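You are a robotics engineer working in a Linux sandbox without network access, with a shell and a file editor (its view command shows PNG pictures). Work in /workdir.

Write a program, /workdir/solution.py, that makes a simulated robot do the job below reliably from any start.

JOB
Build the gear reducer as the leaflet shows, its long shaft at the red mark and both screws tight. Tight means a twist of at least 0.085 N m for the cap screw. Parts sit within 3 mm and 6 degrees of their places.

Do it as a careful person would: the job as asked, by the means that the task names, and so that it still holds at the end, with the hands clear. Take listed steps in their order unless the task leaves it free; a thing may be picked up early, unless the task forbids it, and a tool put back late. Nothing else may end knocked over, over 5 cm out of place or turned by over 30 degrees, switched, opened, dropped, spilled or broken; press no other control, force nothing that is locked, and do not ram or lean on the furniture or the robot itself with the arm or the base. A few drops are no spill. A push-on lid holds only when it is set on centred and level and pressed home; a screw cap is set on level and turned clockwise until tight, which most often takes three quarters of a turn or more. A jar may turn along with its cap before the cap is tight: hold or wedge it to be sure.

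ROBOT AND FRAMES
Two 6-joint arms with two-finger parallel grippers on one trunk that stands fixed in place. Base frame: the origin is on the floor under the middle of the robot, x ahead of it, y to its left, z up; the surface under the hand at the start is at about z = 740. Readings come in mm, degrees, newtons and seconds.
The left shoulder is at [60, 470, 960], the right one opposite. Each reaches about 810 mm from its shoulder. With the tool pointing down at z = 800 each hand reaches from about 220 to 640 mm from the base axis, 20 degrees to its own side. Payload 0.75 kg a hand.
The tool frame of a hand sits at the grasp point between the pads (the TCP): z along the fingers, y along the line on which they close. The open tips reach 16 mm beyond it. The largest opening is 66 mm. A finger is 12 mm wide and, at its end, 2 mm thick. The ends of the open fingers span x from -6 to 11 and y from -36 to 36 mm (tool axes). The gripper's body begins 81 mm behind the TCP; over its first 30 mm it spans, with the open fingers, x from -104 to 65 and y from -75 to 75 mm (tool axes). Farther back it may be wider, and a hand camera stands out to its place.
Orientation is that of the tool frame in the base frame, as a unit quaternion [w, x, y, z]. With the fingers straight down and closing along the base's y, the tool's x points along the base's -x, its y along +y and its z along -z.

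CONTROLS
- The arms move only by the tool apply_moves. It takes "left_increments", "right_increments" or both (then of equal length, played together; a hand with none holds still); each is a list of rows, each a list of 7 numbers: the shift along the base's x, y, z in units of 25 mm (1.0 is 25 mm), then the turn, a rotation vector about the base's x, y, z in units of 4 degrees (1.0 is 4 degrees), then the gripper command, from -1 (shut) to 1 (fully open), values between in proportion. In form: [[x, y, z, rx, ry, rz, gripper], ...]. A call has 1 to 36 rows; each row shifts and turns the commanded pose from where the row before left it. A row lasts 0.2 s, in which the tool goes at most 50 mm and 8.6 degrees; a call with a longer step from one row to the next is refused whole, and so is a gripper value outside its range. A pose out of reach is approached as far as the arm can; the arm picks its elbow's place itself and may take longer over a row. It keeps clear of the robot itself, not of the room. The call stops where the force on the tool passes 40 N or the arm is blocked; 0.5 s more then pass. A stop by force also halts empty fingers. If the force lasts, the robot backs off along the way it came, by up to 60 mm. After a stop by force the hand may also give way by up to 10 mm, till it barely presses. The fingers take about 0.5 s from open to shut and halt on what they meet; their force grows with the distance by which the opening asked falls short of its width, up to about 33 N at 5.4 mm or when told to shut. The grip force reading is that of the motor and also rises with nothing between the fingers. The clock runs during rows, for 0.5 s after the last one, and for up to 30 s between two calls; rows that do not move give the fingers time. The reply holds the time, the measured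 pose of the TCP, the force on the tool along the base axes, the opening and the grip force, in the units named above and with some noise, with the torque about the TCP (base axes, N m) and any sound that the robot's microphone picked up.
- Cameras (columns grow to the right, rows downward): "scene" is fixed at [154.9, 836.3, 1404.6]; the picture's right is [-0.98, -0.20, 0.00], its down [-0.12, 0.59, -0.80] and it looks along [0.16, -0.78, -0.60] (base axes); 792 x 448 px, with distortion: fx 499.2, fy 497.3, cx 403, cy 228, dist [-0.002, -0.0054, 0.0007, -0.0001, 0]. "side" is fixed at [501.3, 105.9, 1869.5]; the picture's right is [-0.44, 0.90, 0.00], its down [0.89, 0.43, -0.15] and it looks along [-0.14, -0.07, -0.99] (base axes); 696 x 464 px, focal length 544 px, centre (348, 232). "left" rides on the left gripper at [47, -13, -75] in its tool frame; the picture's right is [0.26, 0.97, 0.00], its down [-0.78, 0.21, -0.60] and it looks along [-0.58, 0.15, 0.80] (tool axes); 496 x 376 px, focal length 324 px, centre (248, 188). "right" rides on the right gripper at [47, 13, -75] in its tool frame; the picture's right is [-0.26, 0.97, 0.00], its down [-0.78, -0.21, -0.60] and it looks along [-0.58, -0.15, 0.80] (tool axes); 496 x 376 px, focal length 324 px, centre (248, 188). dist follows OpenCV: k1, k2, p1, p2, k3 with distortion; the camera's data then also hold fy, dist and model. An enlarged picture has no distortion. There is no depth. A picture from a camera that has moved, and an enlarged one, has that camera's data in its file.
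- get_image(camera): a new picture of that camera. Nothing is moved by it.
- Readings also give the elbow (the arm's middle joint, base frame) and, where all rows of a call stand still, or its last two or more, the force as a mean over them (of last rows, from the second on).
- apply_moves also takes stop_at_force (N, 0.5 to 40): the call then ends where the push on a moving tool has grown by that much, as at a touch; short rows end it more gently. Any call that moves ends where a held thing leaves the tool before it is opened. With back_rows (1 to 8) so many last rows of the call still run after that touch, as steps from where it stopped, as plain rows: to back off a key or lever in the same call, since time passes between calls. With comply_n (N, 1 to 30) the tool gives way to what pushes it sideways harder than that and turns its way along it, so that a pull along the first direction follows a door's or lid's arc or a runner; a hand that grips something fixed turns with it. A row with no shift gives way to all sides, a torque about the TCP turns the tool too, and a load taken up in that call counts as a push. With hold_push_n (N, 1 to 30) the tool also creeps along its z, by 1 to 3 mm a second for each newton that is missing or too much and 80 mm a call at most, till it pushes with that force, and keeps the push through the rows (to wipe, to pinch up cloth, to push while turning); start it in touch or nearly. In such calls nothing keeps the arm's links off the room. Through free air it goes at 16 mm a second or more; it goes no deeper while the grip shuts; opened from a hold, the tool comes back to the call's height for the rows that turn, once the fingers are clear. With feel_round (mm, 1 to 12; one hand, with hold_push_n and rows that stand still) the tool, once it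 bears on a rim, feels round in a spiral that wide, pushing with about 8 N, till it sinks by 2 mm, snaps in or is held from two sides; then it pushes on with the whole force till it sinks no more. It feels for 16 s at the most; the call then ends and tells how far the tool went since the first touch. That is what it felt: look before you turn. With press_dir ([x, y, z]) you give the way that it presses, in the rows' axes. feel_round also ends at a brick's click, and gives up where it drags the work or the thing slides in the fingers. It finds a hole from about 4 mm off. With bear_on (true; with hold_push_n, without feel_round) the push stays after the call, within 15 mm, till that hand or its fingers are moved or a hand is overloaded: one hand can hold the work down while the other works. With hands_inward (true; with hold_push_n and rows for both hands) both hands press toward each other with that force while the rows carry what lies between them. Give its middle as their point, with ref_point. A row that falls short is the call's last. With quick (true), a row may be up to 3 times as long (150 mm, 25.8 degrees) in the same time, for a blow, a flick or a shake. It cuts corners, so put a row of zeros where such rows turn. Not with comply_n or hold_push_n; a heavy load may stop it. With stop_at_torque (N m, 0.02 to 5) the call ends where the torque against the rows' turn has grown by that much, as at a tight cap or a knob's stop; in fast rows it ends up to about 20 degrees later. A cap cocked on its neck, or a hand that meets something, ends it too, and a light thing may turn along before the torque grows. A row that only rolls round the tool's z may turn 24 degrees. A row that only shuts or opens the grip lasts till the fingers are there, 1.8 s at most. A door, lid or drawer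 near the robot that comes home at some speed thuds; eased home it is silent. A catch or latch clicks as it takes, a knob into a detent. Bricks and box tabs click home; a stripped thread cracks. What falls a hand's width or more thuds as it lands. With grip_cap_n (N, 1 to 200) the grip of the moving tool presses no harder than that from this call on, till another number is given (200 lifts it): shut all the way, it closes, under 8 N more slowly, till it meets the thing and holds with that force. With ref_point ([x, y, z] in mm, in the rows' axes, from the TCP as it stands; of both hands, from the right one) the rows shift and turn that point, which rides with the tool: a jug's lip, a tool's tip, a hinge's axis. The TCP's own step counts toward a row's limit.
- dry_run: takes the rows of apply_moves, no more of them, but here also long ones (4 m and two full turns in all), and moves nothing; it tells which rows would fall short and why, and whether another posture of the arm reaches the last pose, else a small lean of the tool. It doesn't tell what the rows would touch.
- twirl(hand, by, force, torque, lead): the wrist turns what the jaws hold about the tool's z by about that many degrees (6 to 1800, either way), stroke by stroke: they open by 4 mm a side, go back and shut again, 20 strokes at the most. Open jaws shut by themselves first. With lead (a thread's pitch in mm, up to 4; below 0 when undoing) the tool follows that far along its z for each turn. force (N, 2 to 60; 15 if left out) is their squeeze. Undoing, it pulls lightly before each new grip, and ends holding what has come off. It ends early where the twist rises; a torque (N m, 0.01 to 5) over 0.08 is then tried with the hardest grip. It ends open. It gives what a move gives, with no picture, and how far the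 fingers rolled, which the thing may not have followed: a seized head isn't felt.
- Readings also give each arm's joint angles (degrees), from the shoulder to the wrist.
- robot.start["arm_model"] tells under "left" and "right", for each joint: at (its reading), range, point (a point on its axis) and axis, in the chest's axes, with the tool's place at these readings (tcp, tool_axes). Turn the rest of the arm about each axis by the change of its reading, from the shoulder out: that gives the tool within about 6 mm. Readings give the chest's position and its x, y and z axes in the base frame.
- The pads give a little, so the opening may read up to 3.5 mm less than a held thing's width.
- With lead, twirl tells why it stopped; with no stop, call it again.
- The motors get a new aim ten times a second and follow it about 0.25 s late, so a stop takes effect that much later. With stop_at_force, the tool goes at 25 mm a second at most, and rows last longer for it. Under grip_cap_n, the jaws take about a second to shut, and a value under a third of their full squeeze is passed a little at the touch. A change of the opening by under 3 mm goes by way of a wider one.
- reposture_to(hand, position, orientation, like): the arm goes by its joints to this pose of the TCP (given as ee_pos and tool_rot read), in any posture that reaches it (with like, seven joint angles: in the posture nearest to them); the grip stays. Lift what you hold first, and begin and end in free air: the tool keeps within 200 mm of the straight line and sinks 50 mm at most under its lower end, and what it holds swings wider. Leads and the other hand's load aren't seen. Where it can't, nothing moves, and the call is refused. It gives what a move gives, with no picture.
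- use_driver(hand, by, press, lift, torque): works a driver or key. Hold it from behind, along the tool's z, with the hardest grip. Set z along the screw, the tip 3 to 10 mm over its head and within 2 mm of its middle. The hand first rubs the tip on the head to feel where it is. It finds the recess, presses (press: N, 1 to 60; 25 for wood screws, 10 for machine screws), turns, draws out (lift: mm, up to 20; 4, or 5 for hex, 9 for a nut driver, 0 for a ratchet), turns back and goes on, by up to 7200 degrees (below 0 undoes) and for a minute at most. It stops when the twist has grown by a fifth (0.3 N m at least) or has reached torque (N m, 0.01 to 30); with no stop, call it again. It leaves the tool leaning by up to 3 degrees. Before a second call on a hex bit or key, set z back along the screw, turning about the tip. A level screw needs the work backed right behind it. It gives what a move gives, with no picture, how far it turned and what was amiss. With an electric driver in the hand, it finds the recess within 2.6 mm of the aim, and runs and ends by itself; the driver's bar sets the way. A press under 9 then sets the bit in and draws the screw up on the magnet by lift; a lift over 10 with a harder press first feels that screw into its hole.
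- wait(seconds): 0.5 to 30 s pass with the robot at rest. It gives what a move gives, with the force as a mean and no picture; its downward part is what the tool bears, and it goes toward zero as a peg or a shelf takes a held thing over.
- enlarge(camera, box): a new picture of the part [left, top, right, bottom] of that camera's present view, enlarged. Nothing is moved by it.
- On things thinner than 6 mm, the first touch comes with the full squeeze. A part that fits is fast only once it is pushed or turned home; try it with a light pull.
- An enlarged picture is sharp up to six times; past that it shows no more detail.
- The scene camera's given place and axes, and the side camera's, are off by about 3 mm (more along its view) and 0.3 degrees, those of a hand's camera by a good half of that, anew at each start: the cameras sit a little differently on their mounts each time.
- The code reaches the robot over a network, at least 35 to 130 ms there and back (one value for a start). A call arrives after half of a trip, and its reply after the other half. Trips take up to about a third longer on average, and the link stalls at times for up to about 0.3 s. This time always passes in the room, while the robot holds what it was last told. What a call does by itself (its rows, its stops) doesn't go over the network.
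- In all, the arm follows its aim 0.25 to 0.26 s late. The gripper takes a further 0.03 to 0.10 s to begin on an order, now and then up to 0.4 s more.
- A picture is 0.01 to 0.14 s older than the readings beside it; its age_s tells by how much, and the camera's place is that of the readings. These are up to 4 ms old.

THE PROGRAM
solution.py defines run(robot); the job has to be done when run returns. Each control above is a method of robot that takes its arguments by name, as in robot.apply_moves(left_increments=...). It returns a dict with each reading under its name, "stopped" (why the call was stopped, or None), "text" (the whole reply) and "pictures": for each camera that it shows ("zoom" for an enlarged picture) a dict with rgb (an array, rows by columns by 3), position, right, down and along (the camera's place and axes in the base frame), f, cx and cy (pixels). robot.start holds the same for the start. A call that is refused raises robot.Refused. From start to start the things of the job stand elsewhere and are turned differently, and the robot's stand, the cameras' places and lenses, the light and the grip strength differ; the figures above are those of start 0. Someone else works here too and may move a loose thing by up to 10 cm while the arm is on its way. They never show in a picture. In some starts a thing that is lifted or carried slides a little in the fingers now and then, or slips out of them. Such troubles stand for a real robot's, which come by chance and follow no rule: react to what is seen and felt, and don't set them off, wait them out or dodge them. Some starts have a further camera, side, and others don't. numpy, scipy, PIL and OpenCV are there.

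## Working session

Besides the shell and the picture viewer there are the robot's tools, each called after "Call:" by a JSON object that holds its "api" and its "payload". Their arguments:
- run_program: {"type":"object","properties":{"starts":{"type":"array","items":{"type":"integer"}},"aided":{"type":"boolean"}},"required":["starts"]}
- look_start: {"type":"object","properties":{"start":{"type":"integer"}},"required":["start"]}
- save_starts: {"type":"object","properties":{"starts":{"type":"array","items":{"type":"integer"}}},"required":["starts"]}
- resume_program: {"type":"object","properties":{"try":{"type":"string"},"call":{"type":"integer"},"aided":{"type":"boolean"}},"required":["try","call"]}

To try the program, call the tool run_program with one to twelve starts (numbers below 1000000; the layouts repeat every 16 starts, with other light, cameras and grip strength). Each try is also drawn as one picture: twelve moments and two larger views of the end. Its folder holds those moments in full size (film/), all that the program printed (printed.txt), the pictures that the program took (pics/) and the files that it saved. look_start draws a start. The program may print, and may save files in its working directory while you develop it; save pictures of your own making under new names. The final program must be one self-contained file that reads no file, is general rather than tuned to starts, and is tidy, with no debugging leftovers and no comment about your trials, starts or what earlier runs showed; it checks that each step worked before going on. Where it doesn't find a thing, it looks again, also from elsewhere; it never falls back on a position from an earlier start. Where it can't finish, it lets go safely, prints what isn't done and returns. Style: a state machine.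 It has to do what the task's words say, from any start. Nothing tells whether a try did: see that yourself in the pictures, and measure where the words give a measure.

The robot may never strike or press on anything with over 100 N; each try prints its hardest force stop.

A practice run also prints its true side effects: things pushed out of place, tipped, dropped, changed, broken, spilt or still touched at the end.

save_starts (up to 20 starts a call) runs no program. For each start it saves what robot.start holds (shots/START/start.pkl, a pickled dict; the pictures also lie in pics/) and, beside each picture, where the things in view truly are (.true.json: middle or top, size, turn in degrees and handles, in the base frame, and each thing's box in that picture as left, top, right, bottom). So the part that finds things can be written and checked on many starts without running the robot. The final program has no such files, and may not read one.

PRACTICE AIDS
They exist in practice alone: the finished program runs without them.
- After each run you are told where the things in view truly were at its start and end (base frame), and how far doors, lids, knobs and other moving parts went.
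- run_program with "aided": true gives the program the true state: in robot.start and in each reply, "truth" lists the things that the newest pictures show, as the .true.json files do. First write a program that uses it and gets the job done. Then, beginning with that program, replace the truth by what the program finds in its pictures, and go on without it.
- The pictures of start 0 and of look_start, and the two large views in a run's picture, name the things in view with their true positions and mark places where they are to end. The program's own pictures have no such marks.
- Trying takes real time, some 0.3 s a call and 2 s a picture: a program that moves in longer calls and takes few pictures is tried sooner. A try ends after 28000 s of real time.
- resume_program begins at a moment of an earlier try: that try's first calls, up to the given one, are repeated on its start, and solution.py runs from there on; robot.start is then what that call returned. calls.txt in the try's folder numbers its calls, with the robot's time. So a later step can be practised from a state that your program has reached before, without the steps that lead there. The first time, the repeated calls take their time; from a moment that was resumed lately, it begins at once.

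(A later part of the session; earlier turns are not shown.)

```bash
cd /workdir; wc -l src/*; ls dev; cat src/00* src/10* src/15* 2>/dev/null | head -400
```

```text
  161 src/10_geometry.py
   42 src/15_dev.py
  193 src/20_arm.py
  239 src/30_edges.py
  270 src/40_shapes.py
  164 src/50_bench.py
  252 src/55_finding.py
  236 src/60_plan.py
   82 src/70_fitting.py
  374 src/80_job.py
 2013 total
__pycache__
basefit.py
det.pkl
explore.py
fit.py
kin.py
lg.sh
lib.py
mk.sh
mont.py
ov.py
planall.py
rp.py
shape.py
src_ctx4
src_ctx6
stub.py
sv.py
t_body.py
t_full.py
t_side.py
t_steps.py
test_calib.py
test_geom.py
test_hand.py
test_rest.py
test_skill.py
test_x1.py
from collections import Counter
from functools import cached_property, lru_cache
from itertools import chain

import cv2
import numpy as np
from scipy.optimize import least_squares
from scipy.spatial import ConvexHull
from scipy.spatial.transform import Rotation

inv = np.linalg.inv
norm = np.linalg.norm


class Setback(Exception):
    """A step did not work out; the state machine decides what to do about it."""


class Lost(Setback):
    """A thing isn't where it was taken to be."""

    def __init__(self, shape, point, why):
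        super().__init__("the %s %s" % (shape.name, why))
        self.point = point


class Jam(Setback):
    """A held thing didn't go into its place."""


# ---------------------------------------------------------------- geometry (mm, degrees, 4 x 4 poses)

def pose(R=None, p=(0, 0, 0)):
    R = np.eye(3) if R is None else np.asarray(R)
    T = np.zeros(np.broadcast_shapes(R.shape[:-2], np.shape(p)[:-1]) + (4, 4))
    T[..., :3, :3], T[..., :3, 3], T[..., 3, 3] = R, p, 1
    return T


def rot(axis, degrees):
    """Rotation matrices about x (0), y (1) or z (2)."""
    a = np.radians(degrees)
    i, j = (axis + 1) % 3, (axis + 2) % 3
    R = np.zeros(np.shape(a) + (3, 3))
    R[..., axis, axis] = 1
    R[..., i, i] = R[..., j, j] = np.cos(a)
    R[..., j, i], R[..., i, j] = np.sin(a), -np.sin(a)
    return R


def shift(x=0.0, y=0.0, z=0.0):
    return pose(p=np.stack(np.broadcast_arrays(x, y, z), -1))


def spin(degrees):
    return pose(rot(2, degrees))


def upright(p, yaw=0.0):
    return pose(rot(2, yaw), p)


def from_twist(x):
    return pose(Rotation.from_rotvec(x[:3], degrees=True).as_matrix(), x[3:6])


def turn_of(R):
    return Rotation.from_matrix(R[..., :3, :3]).as_rotvec(degrees=True)


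def to_twist(T):
    return np.concatenate([turn_of(T), T[..., :3, 3]], -1)


def carry(T, points):
    return np.asarray(points, float) @ np.swapaxes(T[..., :3, :3], -1, -2) + T[..., None, :3, 3]


def yaw_of(T):
    return np.degrees(np.arctan2(T[..., 1, 0] - T[..., 0, 1], T[..., 0, 0] + T[..., 1, 1]))


def tilt_of(T):
    return np.degrees(np.arccos(np.clip(T[..., 2, 2], -1, 1)))


def wrap(angle, period=360.0):
    return (angle + period / 2) % period - period / 2


def unit(degrees):
    a = np.radians(degrees)
    return np.stack([np.cos(a), np.sin(a)], -1)


def grid(*axes):
    return [axis.ravel() for axis in np.meshgrid(*axes, indexing="ij")]


def within(points, low, high):
    """The indices of the points that lie in the box."""
    found = np.flatnonzero(points[:, 2] < high[2])
    return found[((points[found] > low) & (points[found] < high)).all(1)]


def about(point, T):
    """The motion T carried out about the point."""
    return pose(p=point) @ T @ pose(p=-np.asarray(point))


def between(A, B, share):
    """The pose that lies this share of the way from A to B."""
    R = Rotation.from_rotvec(turn_of(B @ inv(A)) * share, degrees=True).as_matrix()
    return pose(R @ A[:3, :3], A[:3, 3] + (B[:3, 3] - A[:3, 3]) * share)


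class Solid:
    """A convex body, kept as its corners and its bounding planes."""

    def __init__(self, corners):
        self.corners = np.asarray(corners, float)
        self.planes = np.unique(ConvexHull(self.corners).equations.round(5), axis=0)

    def depth(self, points):
        """About the distance of the points from the body; negative inside."""
        return (points @ self.planes[:, :3].T + self.planes[:, 3]).max(-1)

    def hides(self, points, eye, margin):
        """Which points the body, grown by the margin, hides from the eye."""
        start = points @ self.planes[:, :3].T + self.planes[:, 3] - margin
        slope = (eye - points) @ self.planes[:, :3].T
        slope[np.abs(slope) < 1e-9] = 1e-9
        t = -start / slope
        enter = np.where(slope < 0, t, 0).max(1)
        leave = np.where(slope > 0, t, 1).min(1)
        return enter < leave


def prism(outline, z0, z1):
    return Solid([[x, y, z] for x, y in outline for z in (z0, z1)])


def cylinder(radius, z0, z1, x=0.0, y=0.0):
    return prism(polygon(radius, 16) + [x, y], z0, z1)


def rectangle(x0, x1, y0, y1):
    return np.array([[x0, y0], [x1, y0], [x1, y1], [x0, y1]], float)


def rounded(half_x, half_y, radius):
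    corners = rectangle(radius - half_x, half_x - radius, radius - half_y, half_y - radius)
    return np.vstack([corner + radius * unit(180 + 90 * k + np.linspace(0, 90, 4)) for k, corner in enumerate(corners)])


def polygon(radius, count=24):
    return radius * unit(np.arange(count) * 360 / count)


def block(x0, x1, y0, y1, z0, z1):
    return prism(rectangle(x0, x1, y0, y1), z0, z1)
#devblock
import pickle, time, os, traceback, re
np.set_printoptions(suppress=True, precision=1, linewidth=250)
MOVES = []; SNAPS = {}; LOG = []; ROBOT = []
def say(*a):
    if not LOG: LOG.append(open("log.txt", "w"))
    text = " ".join(str(round(float(x), 2) if isinstance(x, (float, np.floating)) else x) for x in a)
    LOG[0].write(re.sub(r"\[ +", "[", re.sub(r"(?<=\S)  +", " ", text)) + "\n"); LOG[0].flush()
def show(tag, v, *items):
    n = ROBOT[0].calls + 1
    SNAPS[n].setdefault("shown", []).append((tag, [(getattr(m, "name", ""), isinstance(m, Assembly), T) for m, T, _ in items]))
    return "[p%d]" % n
def snapshot(bench, arm):
    r = ROBOT[0]
    SNAPS[r.calls + 1] = dict(side=arm.side, errors=arm.errors.copy(), mount=arm.mount, opening=arm.opening(), load=arm.load and arm.load.name, in_hand=None if arm.in_hand is None else arm.in_hand.copy(), table=bench.table,
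        base=bench.reducer.pose.copy(), things=[(t.shape.name, t.pose.copy()) for t in bench.things], seated=[(t.shape.name, t.pose.copy()) for t in bench.reducer.shape.things], truth=r.last.get("truth"))
def truth_near(bench, thing):
    T = ROBOT[0].last.get("truth") or []; T = T["things"] if isinstance(T, dict) else T
    return [(t["centre"], t["yaw"], t["tilt"]) for t in T if t["name"].split()[-1] == thing.shape.name.split()[-1] and norm(np.array(t["centre"][:2]) - thing.pose[:2, 3]) < 35]
class Counted:
    def __init__(self, robot):
        self._robot, self.start, self.Refused, self.calls, self.last, self.t, self.stops = robot, robot.start, robot.Refused, 0, robot.start, 0, ""
        ROBOT[:] = [self]
    def __getattr__(self, name):
        def call(**k):
            self.calls += 1
            self.last = r = getattr(self._robot, name)(**k)
            self.t = r.get("t", self.t)
            if name == "apply_moves":
                extra = [l for l in r["text"].split("\n") if not re.match(r"(t|left_.*|right_.*|chest .*|truth):|.* joints allow a turn", l) and l != self.stops]
                for l in extra:
                    if l.startswith("stops so far"): self.stops = l
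                if extra: say("      TEXT", self.calls, " | ".join(extra)[:260])
            return r
        return call
def dev_run(job):
    n = int(os.getcwd().split("start")[-1])
    if "dev_setup" in globals(): dev_setup(job, n)
    try: job.run()
    except Exception: say(traceback.format_exc()); print(traceback.format_exc()[-400:])
    finally: pickle.dump(dict(moves=MOVES, snaps=SNAPS), open("log.pkl", "wb"))
#enddev
```

```bash
cd /workdir; cat src/20_arm.py src/30_edges.py
```

```text
# ---------------------------------------------------------------- the arms

MAX_OPENING = 66.0
JOINT_LEVER = np.array([9.0, 9.0, 6.0, 3.5, 3.5, 1.0])  # mm at the tool for a degree at the joint


class Arm:
    """One arm: kinematics, calibration and motion. Poses are true poses unless they are called read."""

    def __init__(self, robot, side):
        self.robot, self.side = robot, side
        start = robot.start
        model = start["arm_model"][side]
        points = np.array(model["point"]) + start["chest position"]
        tool = pose(Rotation.from_matrix(np.transpose(model["tool_axes"])).as_matrix(),
                    np.add(model["tcp"], start["chest position"]))
        self.shoulder = points[1]
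        self.upper, self.fore = norm(points[3] - points[1]), norm(points[5] - points[3])
        self.hand = norm(tool[:3, 3] - points[5])
        ahead, _, up = rot(2, -self.bearing(points[5])) @ (points[3] - points[1])
        self.bend = np.degrees(np.arctan2(ahead, up)) - model["at"][1]
        self.reply = start
        self.mount = inv(self.read()) @ camera_pose(start["pictures"][side])
        self.errors = np.zeros(18)  # of the joints' zeros, the camera's seat and the arm's own seat
        self.forget_command()
        self.grip = MAX_OPENING
        self.load, self.in_hand = None, None  # the shape that it holds, and its pose in the tool frame

    def forward(self, q):
        q = np.asarray(q, float)
        waist = rot(2, q[..., 0])
        fore = waist @ rot(1, q[..., 1] + q[..., 2])
        R = fore @ rot(2, q[..., 3]) @ rot(1, q[..., 4]) @ rot(2, q[..., 5])
        upper = (waist @ rot(1, q[..., 1] + self.bend))[..., 2]
        return pose(R, self.shoulder + self.upper * upper + self.fore * fore[..., 2] + self.hand * R[..., 2])

    def inverse(self, T):
        """Joint angles, elbow up; a pose that is too far gives the stretched arm."""
        wrist = T[..., :3, 3] - self.hand * T[..., :3, 2] - self.shoulder
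        reach = np.minimum(norm(wrist, axis=-1), self.upper + self.fore - 1e-6)
        waist = np.degrees(np.arctan2(wrist[..., 1], wrist[..., 0]))
        line = np.degrees(np.arctan2(norm(wrist[..., :2], axis=-1), wrist[..., 2]))
        rise, fall = (np.degrees(np.arccos(np.clip((a * a + reach ** 2 - b * b) / (2 * a * reach), -1, 1)))
                      for a, b in ((self.upper, self.fore), (self.fore, self.upper)))
        W = np.swapaxes(rot(2, waist) @ rot(1, line + fall), -1, -2) @ T[..., :3, :3]
        return np.stack([waist, line - rise - self.bend, rise + fall + self.bend,
                         np.degrees(np.arctan2(W[..., 1, 2], W[..., 0, 2])), tilt_of(W),
                         np.degrees(np.arctan2(W[..., 2, 1], -W[..., 2, 0]))], -1)

    def stand(self):
        return pose(p=self.shoulder) @ from_twist(self.errors[12:]) @ pose(p=-self.shoulder)

    def at(self, q):
        """The tool's true pose at these joint readings."""
        return self.stand() @ self.forward(q + self.errors[:6])

    def joints(self, T):
        """The joint readings at which the tool truly has this pose."""
        return self.inverse(inv(self.stand()) @ T) - self.errors[:6]

    def ease(self, T):
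        """Degrees to spare at the tightest joint; negative out of reach."""
        q = self.joints(T)
        low, high = [-120, -60, 22, -80, 12, -172], [120, 67, 150, 80, 123, 172]
        return np.minimum(q - low, high - q).min(-1)

    def bearing(self, points):
        """The direction in which points lie from the shoulder."""
        return np.degrees(np.arctan2(points[..., 1] - self.shoulder[1], points[..., 0] - self.shoulder[0]))

    def read(self):
        w, x, y, z = self.reply[self.side + "_tool_rot"]
        return pose(Rotation.from_quat([x, y, z, w]).as_matrix(), self.reply[self.side + "_ee_pos"])

    def tool(self):
        return self.at(self.inverse(self.read()))

    def lens(self):
        """The camera's pose in the tool frame."""
        return self.mount @ from_twist(self.errors[6:12])

    def opening(self):
        return self.reply[self.side + "_opening"]

    def force(self): return np.array(self.reply[self.side + "_wrist_force"])  #dev
    def held(self):
        """The load where it is now."""
        return Thing(self.load, self.tool() @ self.in_hand)

    def slack(self, q):
        """How far each joint's command has to lead it against gravity, and how much more against friction."""
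        upper, fore = (np.sin(np.radians(angle)) for angle in (q[..., 1] + self.bend, q[..., 1] + q[..., 2]))
        hand = (rot(2, -q[..., 0]) @ self.forward(q)[..., :3, :3])[..., 2]
        elbow = 0.42 * fore + 0.1 * hand[..., 0]
        shoulder = np.abs(0.66 * upper + elbow)
        none = np.zeros_like(elbow)
        return (np.stack([none, -1.35 * shoulder, -1.05 * elbow, none, none, none], -1),
                np.stack([none, 0.65 * shoulder, none, none, none, none], -1) + [0.12, 0.22, 0.38, 0.16, 0.2, 0.15])

    def forget_command(self):
        """Takes the commanded pose, which the robot doesn't tell, to be one at which the arm would hang as it does."""
        q = self.inverse(self.read())
        self.command = self.forward(q + self.slack(q)[0])

    def send(self, commands, **options):
        """Plays read poses as rows; returns why the robot stopped, or None."""
        stopped = None
        for first in range(0, len(commands), 36):
            rows, before = [], self.command
            for T in commands[first:first + 36]:
                step = np.r_[(T[:3, 3] - before[:3, 3]) / 25, turn_of(T @ inv(before)) / 4]
                rows.append(step.tolist() + [2 * self.grip / MAX_OPENING - 1])
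                before = T
            self.reply = self.robot.apply_moves(**{self.side + "_increments": rows}, **options)
            stopped = self.reply["stopped"]
            self.command = self.read() if stopped else before
            if stopped:
                break
        if self.load and self.opening() < 0.6 * self.load.width - 2:
            shape, self.load = self.load, None
            raise Lost(shape, self.tool()[:3, 3], "slipped from the fingers")
        return stopped

    def follow(self, path, speed=40.0, turn=7.0, free=True, **options):
        """Moves along joint readings (rows of six), starting and ending gently, and allows for sag and friction."""
        here = self.inverse(self.read())
        path = np.vstack([here, path])
        sag, friction = self.slack(path)
        aims, heading = [self.inverse(self.command)], np.zeros(6)
        for k in range(1, len(path)):
            step = path[k] - path[k - 1]
            heading = np.where(np.abs(step) * JOINT_LEVER > 0.2, np.sign(step), heading)
            aims.append(path[k] + sag[k] + friction[k] * heading)
        fine = np.vstack([np.linspace(a, b, 12, endpoint=False) for a, b in zip(aims, aims[1:])] + [aims[-1]])
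        poses = self.forward(fine)
        rows = np.maximum(norm(np.diff(poses[:, :3, 3], axis=0), axis=1) / speed,
                          norm(turn_of(poses[1:] @ inv(poses[:-1])), axis=1) / turn)
        progress = np.r_[0, np.cumsum(rows + 1e-6)]
        count = max(int(progress[-1]), 1)
        while True:
            count += 1
            pace = np.minimum(np.minimum(np.arange(1, count + 1) * 0.35, np.arange(count, 0, -1) * 0.25), 1)
            if pace.sum() >= progress[-1]:
                break
        marks = np.cumsum(pace) / pace.sum() * progress[-1]
        stopped = self.send(self.forward(np.stack([np.interp(marks, progress, column) for column in fine.T], 1)), **options)
        there = self.inverse(self.read())
        MOVES.append((self.side, here, path, aims[-1], there, speed, self.load and self.load.name, self.force(), self.reply[self.side + "_moment"], free))  #dev
        if free and not stopped:
            lag = aims[-1] - there - sag[-1]
            expected = np.where((there - path[-2]) * heading > 0.05, friction[-1] * heading,
                                np.clip(lag, -friction[-1], friction[-1]))
            self.command = self.forward(aims[-1] + 0.6 * (expected - lag))
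        return stopped

    def line(self, T, speed=20.0, **options):
        """Moves straight to the pose."""
        here = self.tool()
        count = 1 + int(max(norm(T[:3, 3] - here[:3, 3]) / 15, norm(turn_of(T @ inv(here))) / 10))
        return self.follow(self.joints(np.array([between(here, T, (k + 1) / count) for k in range(count)])),
                           speed, **options)

    def lift(self, height, speed=10.0, **options):
        """Moves straight up, as far as the arm's reach allows."""
        tools = shift(z=np.linspace(0, height, 9)) @ self.tool()
        ease = self.ease(tools)
        return self.line(tools[ease > min(ease[0], 0) - 4][-1], speed, **options)

    def settle(self, T, tolerance=1.0, speed=20.0):
        """Moves to the pose and makes up for what the soft joints leave over."""
        for attempt in range(4):
            miss = to_twist(inv(T) @ self.tool())
            if norm(miss[3:]) < tolerance and norm(miss[:3]) < max(tolerance, 0.8):
                return
            if (attempt and norm(miss[3:]) > 12 - 2 * attempt) or (attempt < 3 and self.line(T, speed)):
                raise Setback("the %s hand met something on its way" % self.side)

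    def press(self, motions, force, **options):
        """Bears down with the force while the tool makes these motions, given in the base frame."""
        stopped = self.send([motion @ self.command for motion in motions], hold_push_n=force, press_dir=[0, 0, -1], **options)
        self.forget_command()
        self.command = shift(z=-3 if stopped else -7) @ self.command

    def set_grip(self, opening, **options):
        self.grip = float(np.clip(opening, 0, MAX_OPENING))
        return self.send([self.command] * 2, **options)


def camera_pose(picture):
    axes = np.transpose([picture["right"], picture["down"], picture["along"]])
    return pose(Rotation.from_matrix(axes).as_matrix(), picture["position"])


# ---------------------------------------------------------------- fitting edge models to pictures
# An edge sample is a row of twelve numbers: point, tangent, outward direction, and the change of colour
# that is expected on going outward (zeros for any change).

ANY, LIGHTER, DARKER = np.zeros(3), np.full(3, 0.577), np.full(3, -0.577)
OFF_RED, OFF_GREEN = np.array([-0.82, 0.41, 0.41]), np.array([0.75, -0.65, -0.1])
OFF_BLUE, OFF_YELLOW = np.array([0.5, 0.3, -0.8]), np.array([-0.55, -0.25, 0.8])
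PAINTS = {"red": (-20, 11, 0.25), "orange": (11, 28, 0.55), "yellow": (28, 62, 0.22), "green": (120, 180, 0.18),
          "blue": (212, 262, 0.15)}  # hue from, hue to, least saturation


def samples(points, tangents, outward, change):
    return np.hstack(np.broadcast_arrays(np.asarray(points, float), tangents, outward, change))


def segment(a, b, outward, change, count):
    a, b = np.asarray(a, float), np.asarray(b, float)
    share = (np.arange(count)[:, None] + 1) / (count + 1)
    return samples(a + (b - a) * share, (b - a) / norm(b - a), outward, change)


def circle(radius, z, change, count=32, x=0.0, y=0.0):
    out = np.c_[unit(np.arange(count) * 360 / count), np.zeros(count)]
    return samples(radius * out + [x, y, z], np.cross([0, 0, 1], out), out, change)


def flanks(eye, radius, z0, z1, change, count=8, x=0.0, y=0.0):
    """The two straight outlines of a cylinder."""
    toward = eye[:2] - [x, y]
    heading = np.degrees(np.arctan2(toward[1], toward[0]))
    spread = np.degrees(np.arccos(min(radius / max(norm(toward), 1e-6), 1)))
    return np.vstack([segment([*(radius * out + [x, y]), z0], [*(radius * out + [x, y]), z1], [*out, 0], change, count)
                      for out in unit([heading - spread, heading + spread])])


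def contour(eye, outline, z0, z1, change, step=5.0, hole=False):
    """The outline of an upright prism or hole: its foot where the wall faces the eye, elsewhere its top."""
    side = np.roll(outline, -1, axis=0) - outline
    length = norm(side, axis=1)
    counts = np.ceil(length / step).astype(int)
    index = np.repeat(np.arange(len(outline)), counts)
    share = (np.arange(len(index)) - np.repeat(np.cumsum(counts) - counts, counts) + 1) / (counts[index] + 1)
    points, along = outline[index] + side[index] * share[:, None], (side / length[:, None])[index]
    out = along[:, ::-1] * ([-1, 1] if hole else [1, -1])
    z = np.where(((eye[:2] - points) * out).sum(1) > 0, z0, z1)
    return samples(np.c_[points, z], np.c_[along, 0 * z], np.c_[out, 0 * z], change)


def cylinder_outline(eye, radius, z0, z1, change, count=32):
    return contour(eye, polygon(radius / np.cos(np.pi / count), count), z0, z1, change, 99)


def near_side(eye, edges):
    return edges[((eye - edges[:, :3]) * edges[:, 6:9]).sum(1) > 0]


def hexagon(across_flats):
    return polygon(across_flats / np.sqrt(3), 6)


def hexagon_flanks(eye, across_flats, z0, z1, change, count):
    """The two straight outlines of a hexagonal bar."""
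    corners = hexagon(across_flats)
    sight = corners - eye[:2]
    across = np.array([eye[1], -eye[0]]) / max(norm(eye[:2]), 1e-6)
    aside = sight @ across / norm(sight, axis=1)
    return np.vstack([segment([*corners[k], z0], [*corners[k], z1], [*(sign * across), 0], change, count)
                      for k, sign in ((aside.argmin(), -1), (aside.argmax(), 1))])


def moved(T, edges):
    return np.hstack([carry(T, edges[:, :3]), edges[:, 3:6] @ T[:3, :3].T, edges[:, 6:9] @ T[:3, :3].T, edges[:, 9:]])


def unhidden(points, eye, bodies, margin):
    """Which points are in plain view; bodies are pairs of a pose and a solid."""
    seen = np.ones(len(points), bool)
    for T, solid in bodies:
        back = inv(T)
        seen &= ~solid.hides(carry(back, points), carry(back, [eye])[0], margin)
    return seen


class View:
    """A picture with its camera's pose and the bodies that may stand in its way."""

    def __init__(self, picture, T, screens=()):
        self.T, self.screens = T, list(screens)
        self.rgb = picture["rgb"]
        self.focal, self.centre = picture["f"], np.array([picture["cx"], picture["cy"]]) - 0.5
        self.size = np.array(self.rgb.shape[1::-1])

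    @cached_property
    def smooth(self):
        return cv2.GaussianBlur(self.rgb.astype(np.float32), (0, 0), 0.7)

    def project(self, points):
        """Pixels of points given in the camera's frame."""
        return points[..., :2] / np.maximum(points[..., 2:], 1e-3) * self.focal + self.centre

    def pixels(self, points):
        return self.project(carry(inv(self.T), points))

    def inside(self, pixels, border=3):
        return ((pixels > border) & (pixels < self.size - 1 - border)).all(-1)

    def rays(self, pixels):
        pixels = np.asarray(pixels, float)
        return np.concatenate([(pixels - self.centre) / self.focal, np.ones(pixels.shape[:-1] + (1,))], -1) @ self.T[:3, :3].T

    def on_level(self, pixels, z):
        rays = self.rays(pixels)
        return self.T[:3, 3] + rays * (z - self.T[2, 3]) / np.minimum(rays[..., 2:], -1e-6)

    def colours(self, pixels):
        pixels = pixels.astype(np.float32)
        return cv2.remap(self.smooth, pixels[..., 0], pixels[..., 1], cv2.INTER_LINEAR, borderMode=cv2.BORDER_REPLICATE)

    def patches(self, level):
        """The coloured parts of the picture, and those that stand out from the table: area on the level, paint, middle."""
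        _, saturation, value = cv2.split(cv2.cvtColor(self.smooth, cv2.COLOR_RGB2HSV))
        grey = np.median(self.smooth[(saturation < 0.3) & (value >= np.percentile(value, 45))].reshape(-1, 3), 0)
        hue, saturation, value = cv2.split(cv2.cvtColor(self.smooth / (grey + 1), cv2.COLOR_RGB2HSV))
        for paint, (low, high, least) in PAINTS.items():
            yield from self.areas(paint, ((hue - low) % 360 < high - low) & (saturation > least) & (value > 0.3), level)
        odd = np.abs(self.smooth - cv2.medianBlur(self.rgb, 45)).max(-1) > 0.13 * grey.mean()
        yield from self.areas("odd", cv2.morphologyEx(odd.astype(np.uint8), cv2.MORPH_CLOSE, np.ones((5, 5))), level)

    def areas(self, paint, mask, level):
        _, _, sizes, middles = cv2.connectedComponentsWithStats(mask.astype(np.uint8))
        for size, middle in zip(sizes[1:, -1], middles[1:]):
            corner, *sides = self.on_level(middle + [[0, 0], [1, 0], [0, 1]], level)
            yield size * norm(np.cross(*(sides - corner))), paint, middle

    def normals(self, T, edges):
        """Pixels and outward pixel directions of the edges of a model whose pose in the camera's frame is T."""
        pixels = self.project(carry(T, edges[:, :3]))
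        along, out = (self.project(carry(T, edges[:, :3] + 0.05 * edges[:, k:k + 3])) - pixels for k in (3, 6))
        normal = along[..., ::-1] * [-1, 1] / (norm(along, axis=-1, keepdims=True) + 1e-12)
        return pixels, normal * np.where((normal * out).sum(-1, keepdims=True) < 0, -1, 1)

    def search(self, T, edges, reach):
        """Looks across each edge, up to reach pixels; returns the pixels found, the normals and the contrasts."""
        pixels, normal = self.normals(T, edges)
        offsets = np.arange(-np.ceil(reach) - 1.5, np.ceil(reach) + 1.6, 0.5)
        across = pixels[:, None] + normal[:, None] * offsets[:, None]
        along = (normal[:, ::-1] * [1, -1])[:, None]
        profile = sum(self.colours(across + along * k) for k in (-1, 0, 1)) / 3
        strength, offsets = contrast(profile[:, 3:] - profile[:, :-3], edges[:, None, 9:]), offsets[2:-1] - 0.25
        left, middle, right = strength[:, :-2], strength[:, 1:-1], strength[:, 2:]
        peaks = np.where((middle >= left) & (middle >= right), np.sqrt(np.maximum(middle, 0)), 0)
        best = np.arange(len(edges)), np.argmax(peaks * np.exp(-0.5 * (offsets[1:-1] / reach) ** 2), 1)
        fraction = 0.5 * (left - right)[best] / np.minimum((left - 2 * middle + right)[best], -1e-6)
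        offset = offsets[1:-1][best[1]] + 0.5 * np.clip(fraction, -1, 1)
        return pixels + normal * offset[:, None], normal, peaks[best] ** 2


def contrast(step, change):
    return np.where(change.any(-1), (step * change).sum(-1), norm(step, axis=-1) * 0.8)


class Match:
    """A model laid over a picture. Quality is the part of its edges in view that were found, share the part of all."""

    def __init__(self, T, quality=0.0, count=0, share=0.0, information=None):
        self.pose, self.quality, self.count, self.share, self.information = T, quality, count, share, information

    def weights(self, slack):
        """Weights for a miss from this pose, allowing for some slack in the model."""
        return inv(np.linalg.cholesky(inv(self.information + 1e-4 * np.eye(6)) + np.diag(slack) ** 2))


def own_edges(model, eye):
    edges = model.edges(eye)
    return edges[unhidden(edges[:, :3], eye, model.bodies(), -0.45)]


def visible_edges(view, model, T, others):
    edges = own_edges(model, carry(inv(T), [view.T[:3, 3]])[0])
    points = carry(T, edges[:, :3])
    return edges[view.inside(view.pixels(points)) & unhidden(points, view.T[:3, 3], view.screens + others, 0.8)]


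def slide(view, model, T, span, others):
    """Slides the model over the table, by up to span, to where its edges meet most contrast; gives score and pose."""
    edges = visible_edges(view, model, T, others)
    if len(edges) < 10:
        return 0.0, T
    edges = edges[np.linspace(0, len(edges) - 1, min(len(edges), 100)).astype(int)]
    local = inv(view.T) @ T
    points, (_, normal) = carry(local, edges[:, :3]), view.normals(local, edges)
    scale = view.focal / points[:, 2].mean()
    step = max(min(span / 8, model.grain), 1.2 / scale, span / 25)
    line = np.arange(-np.ceil(span / step), np.ceil(span / step) + 1) * step
    shifts = np.column_stack(grid(line, line, [0.0]))
    pixels = view.project(points + (shifts @ view.T[:3, :3])[:, None])
    across = normal * max(1.5, 0.7 * step * scale)
    found = contrast(view.colours(pixels + across) - view.colours(pixels - across), edges[:, 9:])
    scores = np.sqrt(np.clip(found, 0, 60)).mean(1) - 0.3 * (norm(shifts, axis=1) / max(span, step)) ** 2
    return scores.max() * min(1, len(edges) / 40) ** 0.5, pose(p=shifts[scores.argmax()]) @ T


def refine(view, model, T, guess, spread, others, pivot):
    """Draws the model's edges onto those of the picture; spread says how far it may lie from the guess."""
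    centre = shift(z=pivot)
    prior = np.diag(1 / np.where([1, 1, model.period, 1, 1, 1], spread, 0.01) ** 2)
    for stage, reach in enumerate((1.6, 1.6, 1.0, 0.6, 0.4, 0.4)):
        if stage in (0, 2):
            edges = visible_edges(view, model, T, others)
        if len(edges) < 10:
            return Match(T)
        scale = view.focal / carry(inv(view.T) @ T, edges[:, :3])[:, 2].mean()
        reach = max(reach * model.grain * scale, 5 * reach)
        noise = np.hypot(0.45, 0.1 * scale)
        found, normal, strength = view.search(inv(view.T) @ T, edges, reach)
        for _ in range(4):
            local = inv(view.T) @ T
            points = carry(local, edges[:, :3])
            miss = ((found - view.project(points)) * normal).sum(1)
            pull = np.c_[normal, -(normal * points[:, :2]).sum(1) / points[:, 2]] * view.focal / points[:, 2:] @ local[:3, :3]
            slopes = np.c_[np.radians(np.cross(edges[:, :3] - centre[:3, 3], pull)), pull]
            weight = np.clip(strength / 12, 0, 1) / (1 + (miss / max(noise, reach / 3)) ** 2) / noise ** 2
            information = (slopes.T * weight) @ slopes * min(1, 40 / len(edges))
            step = np.linalg.solve(information + prior, (slopes.T * weight) @ miss * min(1, 40 / len(edges))
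                                   - prior @ to_twist(inv(guess @ centre) @ T @ centre))
            T = T @ centre @ from_twist(step) @ inv(centre)
    good = (np.abs(miss) < 2 * noise) & (strength > 5)
    return Match(T, good.mean(), good.sum(), good.sum() / len(own_edges(model, carry(inv(T), [view.T[:3, 3]])[0])), information)


def fit(view, model, guesses, spread, span=0.0, others=(), pivot=0.0):
    """The best match of the model near the guess, or near any of several."""
    others = list(others)
    starts = [slide(view, model, guess, span, others) + (guess,) for guess in np.reshape(guesses, (-1, 4, 4))]
    starts.sort(key=lambda start: -start[0])
    return max((refine(view, model, T, guess, spread, others, pivot) for _, T, guess in starts[:3]),
               key=lambda match: match.quality * np.sqrt(match.count))
```

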